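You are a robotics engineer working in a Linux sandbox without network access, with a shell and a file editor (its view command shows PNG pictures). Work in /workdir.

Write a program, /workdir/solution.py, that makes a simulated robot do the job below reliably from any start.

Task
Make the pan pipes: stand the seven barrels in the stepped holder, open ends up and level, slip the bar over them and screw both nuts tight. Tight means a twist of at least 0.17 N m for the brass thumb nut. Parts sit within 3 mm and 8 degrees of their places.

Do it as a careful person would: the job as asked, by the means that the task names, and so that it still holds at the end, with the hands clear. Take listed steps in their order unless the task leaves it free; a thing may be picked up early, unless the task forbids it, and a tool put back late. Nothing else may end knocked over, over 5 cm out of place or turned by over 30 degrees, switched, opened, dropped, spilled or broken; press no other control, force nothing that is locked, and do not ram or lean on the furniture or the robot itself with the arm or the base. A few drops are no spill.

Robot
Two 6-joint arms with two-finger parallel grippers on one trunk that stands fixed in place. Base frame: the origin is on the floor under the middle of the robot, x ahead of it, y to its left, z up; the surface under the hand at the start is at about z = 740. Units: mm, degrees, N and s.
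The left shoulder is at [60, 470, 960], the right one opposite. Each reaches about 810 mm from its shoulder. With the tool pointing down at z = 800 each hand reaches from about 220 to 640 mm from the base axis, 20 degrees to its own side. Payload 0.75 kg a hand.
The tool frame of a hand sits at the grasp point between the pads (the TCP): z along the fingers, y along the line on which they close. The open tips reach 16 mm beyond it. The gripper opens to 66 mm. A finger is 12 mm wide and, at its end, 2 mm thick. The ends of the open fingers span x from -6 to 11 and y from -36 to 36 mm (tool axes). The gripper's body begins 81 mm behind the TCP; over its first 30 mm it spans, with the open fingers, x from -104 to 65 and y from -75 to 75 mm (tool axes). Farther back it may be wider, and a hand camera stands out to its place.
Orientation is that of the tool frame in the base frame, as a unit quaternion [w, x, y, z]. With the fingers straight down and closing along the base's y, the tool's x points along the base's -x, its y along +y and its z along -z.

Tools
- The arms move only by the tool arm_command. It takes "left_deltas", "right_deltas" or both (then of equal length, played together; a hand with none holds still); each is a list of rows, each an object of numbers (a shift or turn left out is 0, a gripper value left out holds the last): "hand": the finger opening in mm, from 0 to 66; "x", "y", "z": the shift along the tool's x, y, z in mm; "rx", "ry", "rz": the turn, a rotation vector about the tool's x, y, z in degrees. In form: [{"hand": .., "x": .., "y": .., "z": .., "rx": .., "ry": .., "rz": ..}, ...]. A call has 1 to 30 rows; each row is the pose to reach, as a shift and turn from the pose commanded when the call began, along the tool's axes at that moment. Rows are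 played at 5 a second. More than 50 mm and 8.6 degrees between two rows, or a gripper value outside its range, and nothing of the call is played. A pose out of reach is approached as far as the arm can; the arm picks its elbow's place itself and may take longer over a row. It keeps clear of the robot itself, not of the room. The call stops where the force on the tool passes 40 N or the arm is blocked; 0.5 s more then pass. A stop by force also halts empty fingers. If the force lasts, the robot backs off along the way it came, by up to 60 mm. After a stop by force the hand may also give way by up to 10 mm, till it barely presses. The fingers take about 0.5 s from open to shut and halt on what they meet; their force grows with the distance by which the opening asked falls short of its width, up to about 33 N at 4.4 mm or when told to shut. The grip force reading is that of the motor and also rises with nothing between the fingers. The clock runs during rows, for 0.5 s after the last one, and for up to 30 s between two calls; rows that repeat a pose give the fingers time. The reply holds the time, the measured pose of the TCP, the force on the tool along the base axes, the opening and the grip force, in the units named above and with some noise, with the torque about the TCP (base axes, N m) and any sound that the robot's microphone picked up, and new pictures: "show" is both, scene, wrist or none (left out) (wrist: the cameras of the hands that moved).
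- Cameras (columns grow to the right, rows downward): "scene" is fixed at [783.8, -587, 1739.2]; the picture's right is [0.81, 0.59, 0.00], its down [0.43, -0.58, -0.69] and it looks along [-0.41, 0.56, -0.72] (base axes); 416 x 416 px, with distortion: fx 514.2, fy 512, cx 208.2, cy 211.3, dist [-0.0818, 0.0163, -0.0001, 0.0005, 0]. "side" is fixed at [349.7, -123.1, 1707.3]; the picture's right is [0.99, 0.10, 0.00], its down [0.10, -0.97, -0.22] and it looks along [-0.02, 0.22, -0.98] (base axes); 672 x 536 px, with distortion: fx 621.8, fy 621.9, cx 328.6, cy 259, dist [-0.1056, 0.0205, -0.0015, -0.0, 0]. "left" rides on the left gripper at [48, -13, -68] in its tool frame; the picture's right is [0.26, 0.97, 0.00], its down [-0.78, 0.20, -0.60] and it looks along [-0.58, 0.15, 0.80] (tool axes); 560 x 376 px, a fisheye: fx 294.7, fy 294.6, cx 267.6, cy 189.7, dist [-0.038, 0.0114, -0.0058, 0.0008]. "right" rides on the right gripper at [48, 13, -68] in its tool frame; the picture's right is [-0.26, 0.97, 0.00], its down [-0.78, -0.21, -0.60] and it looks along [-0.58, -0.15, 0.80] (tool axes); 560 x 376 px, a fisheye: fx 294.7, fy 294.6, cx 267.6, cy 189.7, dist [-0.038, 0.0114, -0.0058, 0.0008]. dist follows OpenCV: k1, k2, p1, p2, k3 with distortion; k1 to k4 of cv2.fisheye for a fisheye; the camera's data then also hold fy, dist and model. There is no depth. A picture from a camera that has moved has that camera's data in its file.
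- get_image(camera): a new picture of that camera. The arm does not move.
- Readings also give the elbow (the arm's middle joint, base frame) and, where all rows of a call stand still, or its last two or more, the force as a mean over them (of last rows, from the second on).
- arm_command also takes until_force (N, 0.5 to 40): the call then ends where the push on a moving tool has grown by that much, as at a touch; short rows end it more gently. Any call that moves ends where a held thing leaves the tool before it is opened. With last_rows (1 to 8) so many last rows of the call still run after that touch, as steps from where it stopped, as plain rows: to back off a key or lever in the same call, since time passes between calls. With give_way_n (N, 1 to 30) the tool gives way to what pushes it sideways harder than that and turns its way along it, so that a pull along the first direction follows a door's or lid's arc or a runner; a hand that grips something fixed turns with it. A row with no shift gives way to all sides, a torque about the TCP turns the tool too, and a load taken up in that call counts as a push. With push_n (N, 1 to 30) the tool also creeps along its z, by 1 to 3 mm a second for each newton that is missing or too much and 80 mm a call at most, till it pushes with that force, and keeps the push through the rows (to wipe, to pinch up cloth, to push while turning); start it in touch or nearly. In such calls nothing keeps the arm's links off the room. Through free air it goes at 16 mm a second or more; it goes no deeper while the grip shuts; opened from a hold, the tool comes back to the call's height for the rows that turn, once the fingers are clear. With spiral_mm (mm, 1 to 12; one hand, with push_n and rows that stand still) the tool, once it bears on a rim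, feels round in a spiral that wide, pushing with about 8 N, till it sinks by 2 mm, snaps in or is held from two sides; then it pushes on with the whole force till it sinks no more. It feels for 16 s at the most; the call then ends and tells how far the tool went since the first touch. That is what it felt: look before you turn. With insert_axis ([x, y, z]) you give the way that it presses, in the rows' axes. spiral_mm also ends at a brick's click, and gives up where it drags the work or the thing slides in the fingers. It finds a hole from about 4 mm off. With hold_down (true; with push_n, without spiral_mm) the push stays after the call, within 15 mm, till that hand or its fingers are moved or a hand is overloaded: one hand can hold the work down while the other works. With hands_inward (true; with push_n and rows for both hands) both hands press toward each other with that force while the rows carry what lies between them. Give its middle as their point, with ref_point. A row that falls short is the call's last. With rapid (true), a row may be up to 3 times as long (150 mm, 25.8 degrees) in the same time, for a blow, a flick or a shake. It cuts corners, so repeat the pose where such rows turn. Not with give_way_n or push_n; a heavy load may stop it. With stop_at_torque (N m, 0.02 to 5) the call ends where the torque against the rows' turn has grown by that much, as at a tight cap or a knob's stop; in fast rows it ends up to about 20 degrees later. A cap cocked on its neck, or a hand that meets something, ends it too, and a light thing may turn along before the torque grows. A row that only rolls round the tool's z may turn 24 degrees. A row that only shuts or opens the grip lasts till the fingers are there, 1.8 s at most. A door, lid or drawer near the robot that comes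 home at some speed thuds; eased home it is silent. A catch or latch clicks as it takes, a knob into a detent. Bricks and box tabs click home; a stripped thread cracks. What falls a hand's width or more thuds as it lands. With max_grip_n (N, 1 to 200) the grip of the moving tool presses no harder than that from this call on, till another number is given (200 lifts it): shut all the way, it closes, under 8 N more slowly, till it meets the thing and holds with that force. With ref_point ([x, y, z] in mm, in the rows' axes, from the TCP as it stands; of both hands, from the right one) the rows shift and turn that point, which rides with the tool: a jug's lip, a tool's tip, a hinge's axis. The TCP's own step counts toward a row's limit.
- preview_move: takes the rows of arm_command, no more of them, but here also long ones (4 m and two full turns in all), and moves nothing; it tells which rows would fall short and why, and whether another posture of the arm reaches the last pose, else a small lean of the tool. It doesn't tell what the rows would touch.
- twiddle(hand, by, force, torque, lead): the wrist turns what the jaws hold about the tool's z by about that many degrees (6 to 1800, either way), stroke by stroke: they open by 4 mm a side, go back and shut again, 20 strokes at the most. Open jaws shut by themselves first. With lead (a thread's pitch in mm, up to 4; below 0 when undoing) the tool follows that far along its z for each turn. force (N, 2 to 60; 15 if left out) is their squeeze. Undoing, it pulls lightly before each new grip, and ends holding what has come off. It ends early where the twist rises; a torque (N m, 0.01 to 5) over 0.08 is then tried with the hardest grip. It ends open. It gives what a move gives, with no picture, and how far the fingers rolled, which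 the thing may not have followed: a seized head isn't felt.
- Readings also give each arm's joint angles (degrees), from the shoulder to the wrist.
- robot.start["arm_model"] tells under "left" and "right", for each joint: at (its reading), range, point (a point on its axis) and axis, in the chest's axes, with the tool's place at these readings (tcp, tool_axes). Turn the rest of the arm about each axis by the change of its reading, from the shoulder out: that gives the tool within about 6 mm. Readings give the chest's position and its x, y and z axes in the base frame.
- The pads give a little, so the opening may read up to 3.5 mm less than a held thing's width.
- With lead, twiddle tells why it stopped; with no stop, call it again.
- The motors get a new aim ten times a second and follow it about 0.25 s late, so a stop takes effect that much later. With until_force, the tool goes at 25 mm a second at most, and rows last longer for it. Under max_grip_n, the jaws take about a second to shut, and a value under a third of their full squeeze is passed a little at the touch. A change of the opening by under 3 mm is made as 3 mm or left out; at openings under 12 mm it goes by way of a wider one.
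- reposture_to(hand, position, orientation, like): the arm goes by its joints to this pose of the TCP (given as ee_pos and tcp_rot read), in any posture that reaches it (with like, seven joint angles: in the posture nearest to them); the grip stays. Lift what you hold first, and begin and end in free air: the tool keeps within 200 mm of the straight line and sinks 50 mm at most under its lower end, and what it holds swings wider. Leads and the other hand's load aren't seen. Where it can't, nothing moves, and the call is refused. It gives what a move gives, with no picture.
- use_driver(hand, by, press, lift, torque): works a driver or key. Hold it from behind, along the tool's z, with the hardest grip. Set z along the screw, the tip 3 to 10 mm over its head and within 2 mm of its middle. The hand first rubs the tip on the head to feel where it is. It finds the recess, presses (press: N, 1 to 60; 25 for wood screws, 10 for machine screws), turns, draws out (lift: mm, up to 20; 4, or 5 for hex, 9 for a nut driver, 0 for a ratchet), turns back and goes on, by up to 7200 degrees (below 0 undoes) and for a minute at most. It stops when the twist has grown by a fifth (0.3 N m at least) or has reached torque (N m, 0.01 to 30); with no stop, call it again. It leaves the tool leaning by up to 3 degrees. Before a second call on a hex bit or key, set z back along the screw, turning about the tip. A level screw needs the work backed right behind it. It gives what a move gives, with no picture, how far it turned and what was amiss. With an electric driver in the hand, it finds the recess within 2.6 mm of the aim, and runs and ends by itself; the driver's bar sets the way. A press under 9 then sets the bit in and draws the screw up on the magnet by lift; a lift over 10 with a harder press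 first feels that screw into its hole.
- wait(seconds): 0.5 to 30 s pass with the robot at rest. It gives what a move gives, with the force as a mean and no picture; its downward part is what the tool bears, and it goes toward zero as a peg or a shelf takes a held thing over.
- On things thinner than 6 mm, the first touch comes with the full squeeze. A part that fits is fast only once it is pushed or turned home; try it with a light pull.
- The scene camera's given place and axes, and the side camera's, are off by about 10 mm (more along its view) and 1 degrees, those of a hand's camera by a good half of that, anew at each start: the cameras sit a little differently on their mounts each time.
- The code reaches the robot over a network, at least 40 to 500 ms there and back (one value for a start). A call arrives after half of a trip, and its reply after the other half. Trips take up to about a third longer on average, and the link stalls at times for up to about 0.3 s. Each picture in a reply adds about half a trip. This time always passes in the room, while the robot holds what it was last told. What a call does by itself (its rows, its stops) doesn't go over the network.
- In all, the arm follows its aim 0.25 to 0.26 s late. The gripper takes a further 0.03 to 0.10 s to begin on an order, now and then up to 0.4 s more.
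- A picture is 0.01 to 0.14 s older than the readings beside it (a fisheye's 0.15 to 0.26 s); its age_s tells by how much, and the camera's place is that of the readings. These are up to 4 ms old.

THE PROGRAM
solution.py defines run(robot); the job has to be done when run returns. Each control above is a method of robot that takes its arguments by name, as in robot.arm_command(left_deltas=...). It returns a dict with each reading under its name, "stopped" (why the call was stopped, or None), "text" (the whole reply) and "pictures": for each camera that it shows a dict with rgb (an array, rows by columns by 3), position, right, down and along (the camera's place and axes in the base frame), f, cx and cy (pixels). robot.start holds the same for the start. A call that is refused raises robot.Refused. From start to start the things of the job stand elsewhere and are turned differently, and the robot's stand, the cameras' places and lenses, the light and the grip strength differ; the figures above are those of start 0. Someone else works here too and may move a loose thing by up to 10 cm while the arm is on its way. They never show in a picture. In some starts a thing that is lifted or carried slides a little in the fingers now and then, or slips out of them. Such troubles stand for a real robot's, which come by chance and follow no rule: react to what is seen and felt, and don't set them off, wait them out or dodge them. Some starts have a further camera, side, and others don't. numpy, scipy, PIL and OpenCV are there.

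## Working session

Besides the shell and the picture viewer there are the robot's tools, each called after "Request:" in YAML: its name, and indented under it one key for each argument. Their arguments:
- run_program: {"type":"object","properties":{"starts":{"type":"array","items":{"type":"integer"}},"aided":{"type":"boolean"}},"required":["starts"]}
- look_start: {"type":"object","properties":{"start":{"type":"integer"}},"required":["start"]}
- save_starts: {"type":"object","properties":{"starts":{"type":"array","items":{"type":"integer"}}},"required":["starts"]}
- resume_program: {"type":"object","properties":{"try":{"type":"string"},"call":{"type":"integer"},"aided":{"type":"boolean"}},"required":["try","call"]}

Start 0 reads:
time_s: 0.0
left_ee_pos: [332.2, 255.6, 1113.1]
left_tcp_rot: [-0.008, 0.0, 1.0, 0.006]
left_force: [-0.6, -0.4, 0.3]
left_moment: [-0.01, -0.02, -0.04]
left_grip_width: 66.1
left_grip_force: 0.1
left_joint angles: [38.2, -0.8, 0.0, 80.9, 0.0, 101.1, 38.2]
left_elbow: [103.1, 436.1, 1260.9]
right_ee_pos: [347.6, -52.1, 991.6]
right_tcp_rot: [-0.007, -0.003, 1.0, -0.01]
right_force: [0.0, -0.5, 0.2]
right_moment: [0.03, -0.01, 0.01]
right_grip_width: 66.1
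right_grip_force: 0.0
right_joint angles: [55.4, 32.7, 0.0, 55.2, 0.1, 93.5, 55.0]
right_elbow: [181.1, -295.0, 1179.8]
chest position: [-0.1, -0.1, 959.9]
chest axes: [[1.0, 0.0004, 0.0], [-0.0004, 1.0, 0.0], [0.0, 0.0, 1.0]]
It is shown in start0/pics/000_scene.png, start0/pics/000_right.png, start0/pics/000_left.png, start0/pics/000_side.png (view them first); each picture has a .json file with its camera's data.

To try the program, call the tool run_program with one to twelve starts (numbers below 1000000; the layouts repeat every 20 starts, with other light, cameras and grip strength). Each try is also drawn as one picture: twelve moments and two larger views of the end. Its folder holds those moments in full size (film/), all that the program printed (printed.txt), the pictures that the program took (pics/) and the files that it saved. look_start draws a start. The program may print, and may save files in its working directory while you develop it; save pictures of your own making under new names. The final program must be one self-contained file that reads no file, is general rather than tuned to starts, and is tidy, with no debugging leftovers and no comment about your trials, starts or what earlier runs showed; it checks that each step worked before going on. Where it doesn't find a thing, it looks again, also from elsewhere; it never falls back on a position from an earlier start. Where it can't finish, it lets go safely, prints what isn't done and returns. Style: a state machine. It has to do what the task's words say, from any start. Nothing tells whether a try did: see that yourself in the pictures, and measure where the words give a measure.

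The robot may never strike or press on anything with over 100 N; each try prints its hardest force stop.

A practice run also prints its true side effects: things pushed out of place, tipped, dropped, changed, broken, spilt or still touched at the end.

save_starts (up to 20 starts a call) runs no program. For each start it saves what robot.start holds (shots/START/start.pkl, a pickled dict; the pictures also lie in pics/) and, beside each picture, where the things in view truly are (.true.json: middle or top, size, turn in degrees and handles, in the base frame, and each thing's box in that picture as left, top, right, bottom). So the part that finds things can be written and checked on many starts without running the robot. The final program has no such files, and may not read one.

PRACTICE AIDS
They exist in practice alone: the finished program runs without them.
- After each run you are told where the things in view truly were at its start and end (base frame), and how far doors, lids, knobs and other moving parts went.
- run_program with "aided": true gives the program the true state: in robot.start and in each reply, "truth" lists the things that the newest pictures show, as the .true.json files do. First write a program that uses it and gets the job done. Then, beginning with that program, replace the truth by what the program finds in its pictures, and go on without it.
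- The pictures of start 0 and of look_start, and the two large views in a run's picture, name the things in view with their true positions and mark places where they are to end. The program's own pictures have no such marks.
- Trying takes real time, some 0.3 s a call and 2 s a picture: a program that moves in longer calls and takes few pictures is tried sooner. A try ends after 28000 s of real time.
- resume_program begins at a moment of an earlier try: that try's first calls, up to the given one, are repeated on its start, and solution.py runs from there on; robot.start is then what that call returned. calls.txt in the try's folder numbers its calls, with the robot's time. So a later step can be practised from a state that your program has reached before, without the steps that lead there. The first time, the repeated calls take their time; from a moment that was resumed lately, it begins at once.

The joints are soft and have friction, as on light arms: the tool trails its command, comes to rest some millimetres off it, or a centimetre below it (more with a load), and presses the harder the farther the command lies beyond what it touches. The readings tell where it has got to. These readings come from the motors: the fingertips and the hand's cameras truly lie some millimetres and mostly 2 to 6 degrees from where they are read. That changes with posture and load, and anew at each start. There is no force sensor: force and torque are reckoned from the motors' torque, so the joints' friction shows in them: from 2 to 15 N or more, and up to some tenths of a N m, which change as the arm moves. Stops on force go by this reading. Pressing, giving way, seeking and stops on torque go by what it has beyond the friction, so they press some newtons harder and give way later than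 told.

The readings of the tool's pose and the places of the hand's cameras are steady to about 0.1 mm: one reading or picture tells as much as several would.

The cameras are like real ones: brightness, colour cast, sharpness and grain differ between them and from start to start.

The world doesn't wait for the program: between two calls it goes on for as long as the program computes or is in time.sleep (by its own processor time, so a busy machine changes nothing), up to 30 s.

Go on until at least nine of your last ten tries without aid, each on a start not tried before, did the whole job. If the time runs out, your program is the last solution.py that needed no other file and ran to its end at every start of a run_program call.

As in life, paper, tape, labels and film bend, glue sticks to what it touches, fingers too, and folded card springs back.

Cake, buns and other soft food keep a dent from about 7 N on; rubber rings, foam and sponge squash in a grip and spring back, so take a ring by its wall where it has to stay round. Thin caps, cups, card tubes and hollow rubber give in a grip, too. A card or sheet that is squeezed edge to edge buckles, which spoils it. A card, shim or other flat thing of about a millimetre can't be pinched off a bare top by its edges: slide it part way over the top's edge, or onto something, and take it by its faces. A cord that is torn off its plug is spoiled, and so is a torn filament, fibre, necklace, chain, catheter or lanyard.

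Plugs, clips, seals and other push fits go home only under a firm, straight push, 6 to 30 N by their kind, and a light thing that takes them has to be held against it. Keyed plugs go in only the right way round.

```bash
cd /workdir; ls -laR . | head -100; nproc; free -g; python3 -c "import sys; print(sys.version)"; pip list 2>/dev/null
```

```text
.:
total 16
drwxr-xr-x  4 agent agent 4096 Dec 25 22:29 .
drwxr-xr-x 22 root  root  4096 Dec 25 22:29 ..
drwxr-xr-x  2 agent agent 4096 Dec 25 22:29 pics
drwxr-xr-x  3 agent agent 4096 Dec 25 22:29 start0

./pics:
total 8
drwxr-xr-x 2 agent agent 4096 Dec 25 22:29 .
drwxr-xr-x 4 agent agent 4096 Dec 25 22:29 ..

./start0:
total 12
drwxr-xr-x 3 agent agent 4096 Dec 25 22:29 .
drwxr-xr-x 4 agent agent 4096 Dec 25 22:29 ..
drwxr-xr-x 2 agent agent 4096 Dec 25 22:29 pics

./start0/pics:
total 1344
drwxr-xr-x 2 agent agent   4096 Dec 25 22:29 .
drwxr-xr-x 3 agent agent   4096 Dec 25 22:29 ..
-rw-r--r-- 1 agent agent    272 Jan  1  1970 000_left.json
-rw-r--r-- 1 agent agent 305085 Jan  1  1970 000_left.png
-rw-r--r-- 1 agent agent    274 Jan  1  1970 000_right.json
-rw-r--r-- 1 agent agent 285051 Jan  1  1970 000_right.png
-rw-r--r-- 1 agent agent    275 Jan  1  1970 000_scene.json
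-rw-r--r-- 1 agent agent 283552 Jan  1  1970 000_scene.png
-rw-r--r-- 1 agent agent    271 Jan  1  1970 000_side.json
-rw-r--r-- 1 agent agent 467088 Jan  1  1970 000_side.png
2
               total        used        free      shared  buff/cache   available
Mem:               3           0           3           0           0           3
Swap:              0           0           0
3.13.15 (main, Aug  5 2026, 12:25:43) [GCC 15.3.0]
```

View /workdir/start0/pics/000_scene.png

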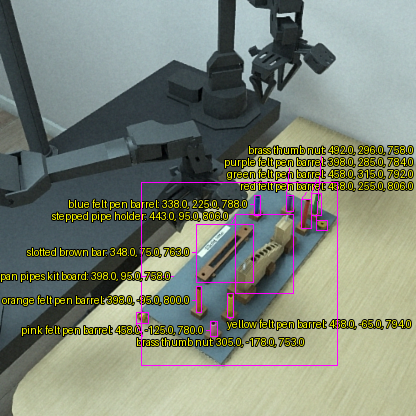

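View /workdir/start0/pics/000_right.png

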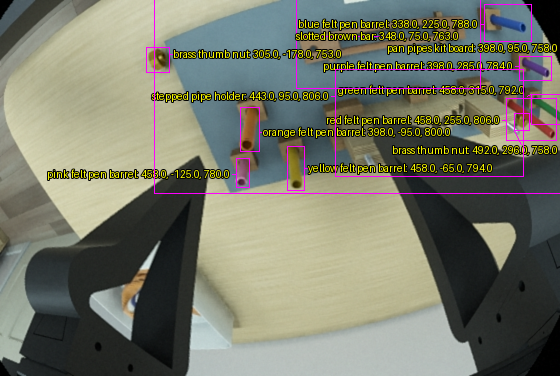

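View /workdir/start0/pics/000_left.png

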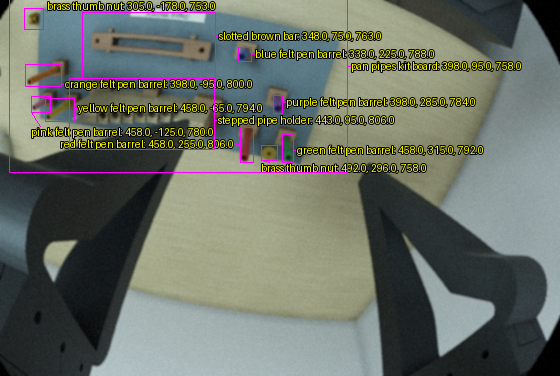

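View /workdir/start0/pics/000_side.png

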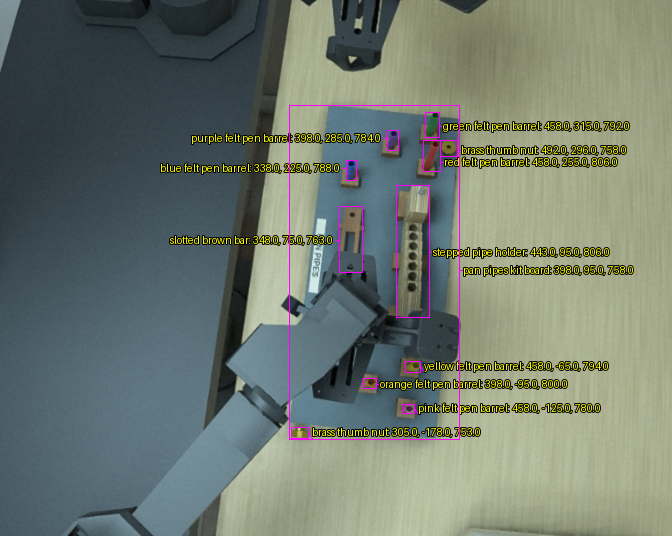

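Request:
save_starts:
  starts: [0,1,2,3,4,5,6,7,8,9,10,11,12,13,14,15,16,17,18,19]

```text
shots/0: start.pkl, pics/000_scene.true.json, pics/000_right.true.json, pics/000_left.true.json, pics/000_side.true.json
shots/1: start.pkl, pics/000_scene.true.json, pics/000_right.true.json, pics/000_left.true.json, pics/000_side.true.json
shots/2: start.pkl, pics/000_scene.true.json, pics/000_right.true.json, pics/000_left.true.json, pics/000_side.true.json
shots/3: start.pkl, pics/000_scene.true.json, pics/000_right.true.json, pics/000_left.true.json, pics/000_side.true.json
shots/4: start.pkl, pics/000_scene.true.json, pics/000_right.true.json, pics/000_left.true.json, pics/000_side.true.json
shots/5: start.pkl, pics/000_scene.true.json, pics/000_right.true.json, pics/000_left.true.json, pics/000_side.true.json
shots/6: start.pkl, pics/000_scene.true.json, pics/000_right.true.json, pics/000_left.true.json, pics/000_side.true.json
shots/7: start.pkl, pics/000_scene.true.json, pics/000_right.true.json, pics/000_left.true.json, pics/000_side.true.json
shots/8: start.pkl, pics/000_scene.true.json, pics/000_right.true.json, pics/000_left.true.json, pics/000_side.true.json
shots/9: start.pkl, pics/000_scene.true.json, pics/000_right.true.json, pics/000_left.true.json, pics/000_side.true.json
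shots/10: start.pkl, pics/000_scene.true.json, pics/000_right.true.json, pics/000_left.true.json, pics/000_side.true.json
shots/11: start.pkl, pics/000_scene.true.json, pics/000_right.true.json, pics/000_left.true.json, pics/000_side.true.json
shots/12: start.pkl, pics/000_scene.true.json, pics/000_right.true.json, pics/000_left.true.json, pics/000_side.true.json
shots/13: start.pkl, pics/000_scene.true.json, pics/000_right.true.json, pics/000_left.true.json, pics/000_side.true.json
shots/14: start.pkl, pics/000_scene.true.json, pics/000_right.true.json, pics/000_left.true.json, pics/000_side.true.json
shots/15: start.pkl, pics/000_scene.true.json, pics/000_right.true.json, pics/000_left.true.json, pics/000_side.true.json
shots/16: start.pkl, pics/000_scene.true.json, pics/000_right.true.json, pics/000_left.true.json, pics/000_side.true.json
shots/17: start.pkl, pics/000_scene.true.json, pics/000_right.true.json, pics/000_left.true.json, pics/000_side.true.json
shots/18: start.pkl, pics/000_scene.true.json, pics/000_right.true.json, pics/000_left.true.json, pics/000_side.true.json
shots/19: start.pkl, pics/000_scene.true.json, pics/000_right.true.json, pics/000_left.true.json, pics/000_side.true.json
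```

```bash
cd /workdir; cat start0/pics/*.json; python3 -c "
import numpy, scipy, cv2, PIL
print(numpy.__version__, scipy.__version__, cv2.__version__, PIL.__version__)
try:
    import matplotlib; print(matplotlib.__version__)
except Exception as e: print(e)
"; ls -R shots | head -40
```

```text
{"position": [285.3, 242.5, 1182.3], "right": [-0.2547, 0.9669, 0.0167], "down": [0.7851, 0.1966, 0.5875], "along": [0.5647, 0.1628, -0.8091], "f": 294.7, "cx": 267.6, "cy": 189.7, "fy": 294.6, "dist": [-0.038, 0.0114, -0.0058, 0.0008], "model": "fisheye", "age_s": 0.232}{"position": [301.1, -39.3, 1058.0], "right": [0.2495, 0.9681, -0.0212], "down": [0.7852, -0.1894, 0.5896], "along": [0.5667, -0.1637, -0.8074], "f": 294.7, "cx": 267.6, "cy": 189.7, "fy": 294.6, "dist": [-0.038, 0.0114, -0.0058, 0.0008], "model": "fisheye", "age_s": 0.206}{"position": [783.8, -587.0, 1739.2], "right": [0.8076, 0.5898, 0.0], "down": [0.4267, -0.5842, -0.6904], "along": [-0.4072, 0.5575, -0.7234], "f": 514.2, "cx": 208.2, "cy": 211.3, "fy": 512.0, "dist": [-0.0818, 0.0163, -0.0001, 0.0005, 0], "model": "radial", "age_s": 0.087}{"position": [349.7, -123.1, 1707.3], "right": [0.9945, 0.1044, 0.0], "down": [0.1018, -0.9701, -0.2202], "along": [-0.023, 0.219, -0.9755], "f": 621.8, "cx": 328.6, "cy": 259.0, "fy": 621.9, "dist": [-0.1056, 0.0205, -0.0015, -0.0, 0], "model": "radial", "age_s": 0.098}2.3.5 1.16.1 4.12.0 12.3.0
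No module named 'matplotlib'
shots:
0
1
10
11
12
13
14
15
16
17
18
19
2
3
4
5
6
7
8
9

shots/0:
pics
start.pkl

shots/0/pics:
000_left.json
000_left.png
000_left.true.json
000_right.json
000_right.png
000_right.true.json
000_scene.json
000_scene.png
000_scene.true.json
000_side.json
000_side.png
000_side.true.json
```

```bash
cd /workdir; cat shots/0/pics/000_side.true.json; echo; python3 -c "
import pickle
d=pickle.load(open('shots/0/start.pkl','rb'))
for k,v in d.items():
    if k=='pictures':
        for c,p in v.items(): print(c,{a:(b.shape if hasattr(b,'shape') else b) for a,b in p.items()})
    else: print(k,':',v)
"
```

```text
{"time_s": 0.0, "things": [{"name": "red felt pen barrel", "centre": [458.0, 255.0, 806.0], "size": [12.0, 12.0, 110.0], "yaw": -90.0, "tilt": 0, "foot_top_z": [751.0, 861.0], "box": [423, 140, 440, 171]}, {"name": "orange felt pen barrel", "centre": [398.0, -95.0, 800.0], "size": [12.0, 12.0, 98.0], "yaw": -90.0, "tilt": 0, "foot_top_z": [751.0, 849.0], "box": [363, 378, 376, 388]}, {"name": "yellow felt pen barrel", "centre": [458.0, -65.0, 794.0], "size": [12.0, 12.0, 87.0], "yaw": -90.0, "tilt": 0, "foot_top_z": [751.0, 838.0], "box": [405, 361, 420, 372]}, {"name": "green felt pen barrel", "centre": [458.0, 315.0, 792.0], "size": [12.0, 12.0, 82.0], "yaw": -90.0, "tilt": 0, "foot_top_z": [751.0, 833.0], "box": [425, 112, 439, 137]}, {"name": "blue felt pen barrel", "centre": [338.0, 225.0, 788.0], "size": [12.0, 12.0, 73.0], "yaw": -90.0, "tilt": 0, "foot_top_z": [751.0, 824.0], "box": [346, 160, 356, 180]}, {"name": "purple felt pen barrel", "centre": [398.0, 285.0, 784.0], "size": [12.0, 12.0, 65.0], "yaw": -90.0, "tilt": 0, "foot_top_z": [751.0, 816.0], "box": [387, 130, 398, 150]}, {"name": "pink felt pen barrel", "centre": [458.0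, -125.0, 780.0], "size": [12.0, 12.0, 58.0], "yaw": -90.0, "tilt": 0, "foot_top_z": [751.0, 809.0], "box": [402, 404, 414, 413]}, {"name": "slotted brown bar", "centre": [348.0, 75.0, 763.0], "size": [200.0, 28.0, 8.0], "yaw": -90.0, "tilt": 0, "foot_top_z": [759.0, 767.0], "box": [339, 206, 362, 272]}, {"name": "brass thumb nut", "centre": [492.0, 296.0, 758.0], "size": [24.0, 24.0, 14.0], "yaw": 108.0, "tilt": 0, "foot_top_z": [751.0, 765.0], "box": [440, 140, 457, 156]}, {"name": "brass thumb nut", "centre": [305.0, -178.0, 753.0], "size": [24.0, 24.0, 14.0], "yaw": 2.0, "tilt": 90, "foot_top_z": [738.0, 767.0], "box": [291, 427, 308, 438]}, {"name": "stepped pipe holder", "centre": [443.0, 95.0, 806.0], "size": [200.0, 26.0, 111.0], "yaw": -90.0, "tilt": 0, "foot_top_z": [751.0, 862.0], "box": [396, 185, 429, 317]}, {"name": "pan pipes kit board", "centre": [398.0, 95.0, 758.0], "size": [520.0, 220.0, 36.0], "yaw": -90.0, "tilt": 0, "foot_top_z": [740.0, 776.0], "box": [289, 105, 459, 439]}]}
stopped : None
text : time_s: 0.0
left_ee_pos: [332.2, 255.6, 1113.1]
left_tcp_rot: [-0.008, 0.0, 1.0, 0.006]
left_force: [-0.6, -0.4, 0.3]
left_moment: [-0.01, -0.02, -0.04]
left_grip_width: 66.1
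left_grip_force: 0.1
left_joint angles: [38.2, -0.8, 0.0, 80.9, 0.0, 101.1, 38.2]
left_elbow: [103.1, 436.1, 1260.9]
right_ee_pos: [347.6, -52.1, 991.6]
right_tcp_rot: [-0.007, -0.003, 1.0, -0.01]
right_force: [0.0, -0.5, 0.2]
right_moment: [0.03, -0.01, 0.01]
right_grip_width: 66.1
right_grip_force: 0.0
right_joint angles: [55.4, 32.7, 0.0, 55.2, 0.1, 93.5, 55.0]
right_elbow: [181.1, -295.0, 1179.8]
chest position: [-0.1, -0.1, 959.9]
chest axes: [[1.0, 0.0004, 0.0], [-0.0004, 1.0, 0.0], [0.0, 0.0, 1.0]]
time_s : 0.0
left_ee_pos : [332.2, 255.6, 1113.1]
left_tcp_rot : [-0.008, 0.0, 1.0, 0.006]
left_force : [-0.6, -0.4, 0.3]
left_moment : [-0.01, -0.02, -0.04]
left_grip_width : 66.1
left_grip_force : 0.1
left_joint angles : [38.2, -0.8, 0.0, 80.9, 0.0, 101.1, 38.2]
left_elbow : [103.1, 436.1, 1260.9]
right_ee_pos : [347.6, -52.1, 991.6]
right_tcp_rot : [-0.007, -0.003, 1.0, -0.01]
right_force : [0.0, -0.5, 0.2]
right_moment : [0.03, -0.01, 0.01]
right_grip_width : 66.1
right_grip_force : 0.0
right_joint angles : [55.4, 32.7, 0.0, 55.2, 0.1, 93.5, 55.0]
right_elbow : [181.1, -295.0, 1179.8]
chest position : [-0.1, -0.1, 959.9]
chest axes : [[1.0, 0.0004, 0.0], [-0.0004, 1.0, 0.0], [0.0, 0.0, 1.0]]
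scene {'position': (3,), 'right': (3,), 'down': (3,), 'along': (3,), 'f': 514.2, 'cx': 208.2, 'cy': 211.3, 'fy': 512.0, 'dist': (5,), 'model': 'radial', 'age_s': 0.087, 'rgb': (416, 416, 3)}
right {'position': (3,), 'right': (3,), 'down': (3,), 'along': (3,), 'f': 294.7, 'cx': 267.6, 'cy': 189.7, 'fy': 294.6, 'dist': (4,), 'model': 'fisheye', 'age_s': 0.206, 'rgb': (376, 560, 3)}
left {'position': (3,), 'right': (3,), 'down': (3,), 'along': (3,), 'f': 294.7, 'cx': 267.6, 'cy': 189.7, 'fy': 294.6, 'dist': (4,), 'model': 'fisheye', 'age_s': 0.232, 'rgb': (376, 560, 3)}
side {'position': (3,), 'right': (3,), 'down': (3,), 'along': (3,), 'f': 621.8, 'cx': 328.6, 'cy': 259.0, 'fy': 621.9, 'dist': (5,), 'model': 'radial', 'age_s': 0.098, 'rgb': (536, 672, 3)}
arm_model : {'left': {'at': [38.25, -0.81, 0.0, 80.86, 0.02, 101.13, 38.15], 'range': [[-175.0, 175.0], [-104.0, 70.0], [0.0, 0.0], [2.0, 178.0], [-175.0, 175.0], [-105.0, 126.0], [-175.0, 175.0]], 'point': [[60.0, 470.0, -48.0], [60.0, 470.0, 0.0], [60.0, 470.0, 0.0], [103.4, 435.8, 300.8], [258.1, 313.8, 335.4], [335.5, 252.8, 352.7], [333.8, 254.2, 247.9]], 'axis': [[0.0, 0.0, -1.0], [0.619, 0.7854, 0.0], [0.0, 0.0, 0.0], [0.619, 0.7854, 0.0], [-0.7735, 0.6097, -0.1728], [0.6191, 0.7853, -0.0003], [0.0164, -0.0125, 0.9998]], 'slides': [False, False, False, False, False, False, False], 'tcp': [332.3, 255.4, 153.0], 'tool_axes': [[-0.9999, 0.0008, 0.0156], [0.001, 0.9999, 0.0125], [-0.0156, 0.0125, -0.9998]]}, 'right': {'at': [55.44, 32.73, 0.0, 55.16, 0.06, 93.49, 55.0], 'range': [[-175.0, 175.0], [-104.0, 70.0], [0.0, 0.0], [2.0, 178.0], [-175.0, 175.0], [-105.0, 126.0], [-175.0, 175.0]], 'point': [[60.0, -470.0, -48.1], [60.0, -470.0, 0.0], [60.0, -470.0, 0.0], [180.4, -295.2, 220.2], [293.8, -130.6, 227.5], [350.5, -48.3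, 231.2], [349.0, -50.3, 126.5]], 'axis': [[0.0, 0.0, 1.0], [-0.8235, 0.5673, 0.0], [0.0, 0.0, 0.0], [-0.8235, 0.5673, 0.0], [0.5669, 0.823, 0.0367], [-0.8236, 0.5672, 0.0011], [-0.0146, -0.0193, -0.9997]], 'slides': [False, False, False, False, False, False, False], 'tcp': [347.7, -52.1, 31.5], 'tool_axes': [[-0.9999, -0.0069, 0.0139], [-0.0071, 0.9998, -0.0192], [-0.0138, -0.0193, -0.9997]]}}
```

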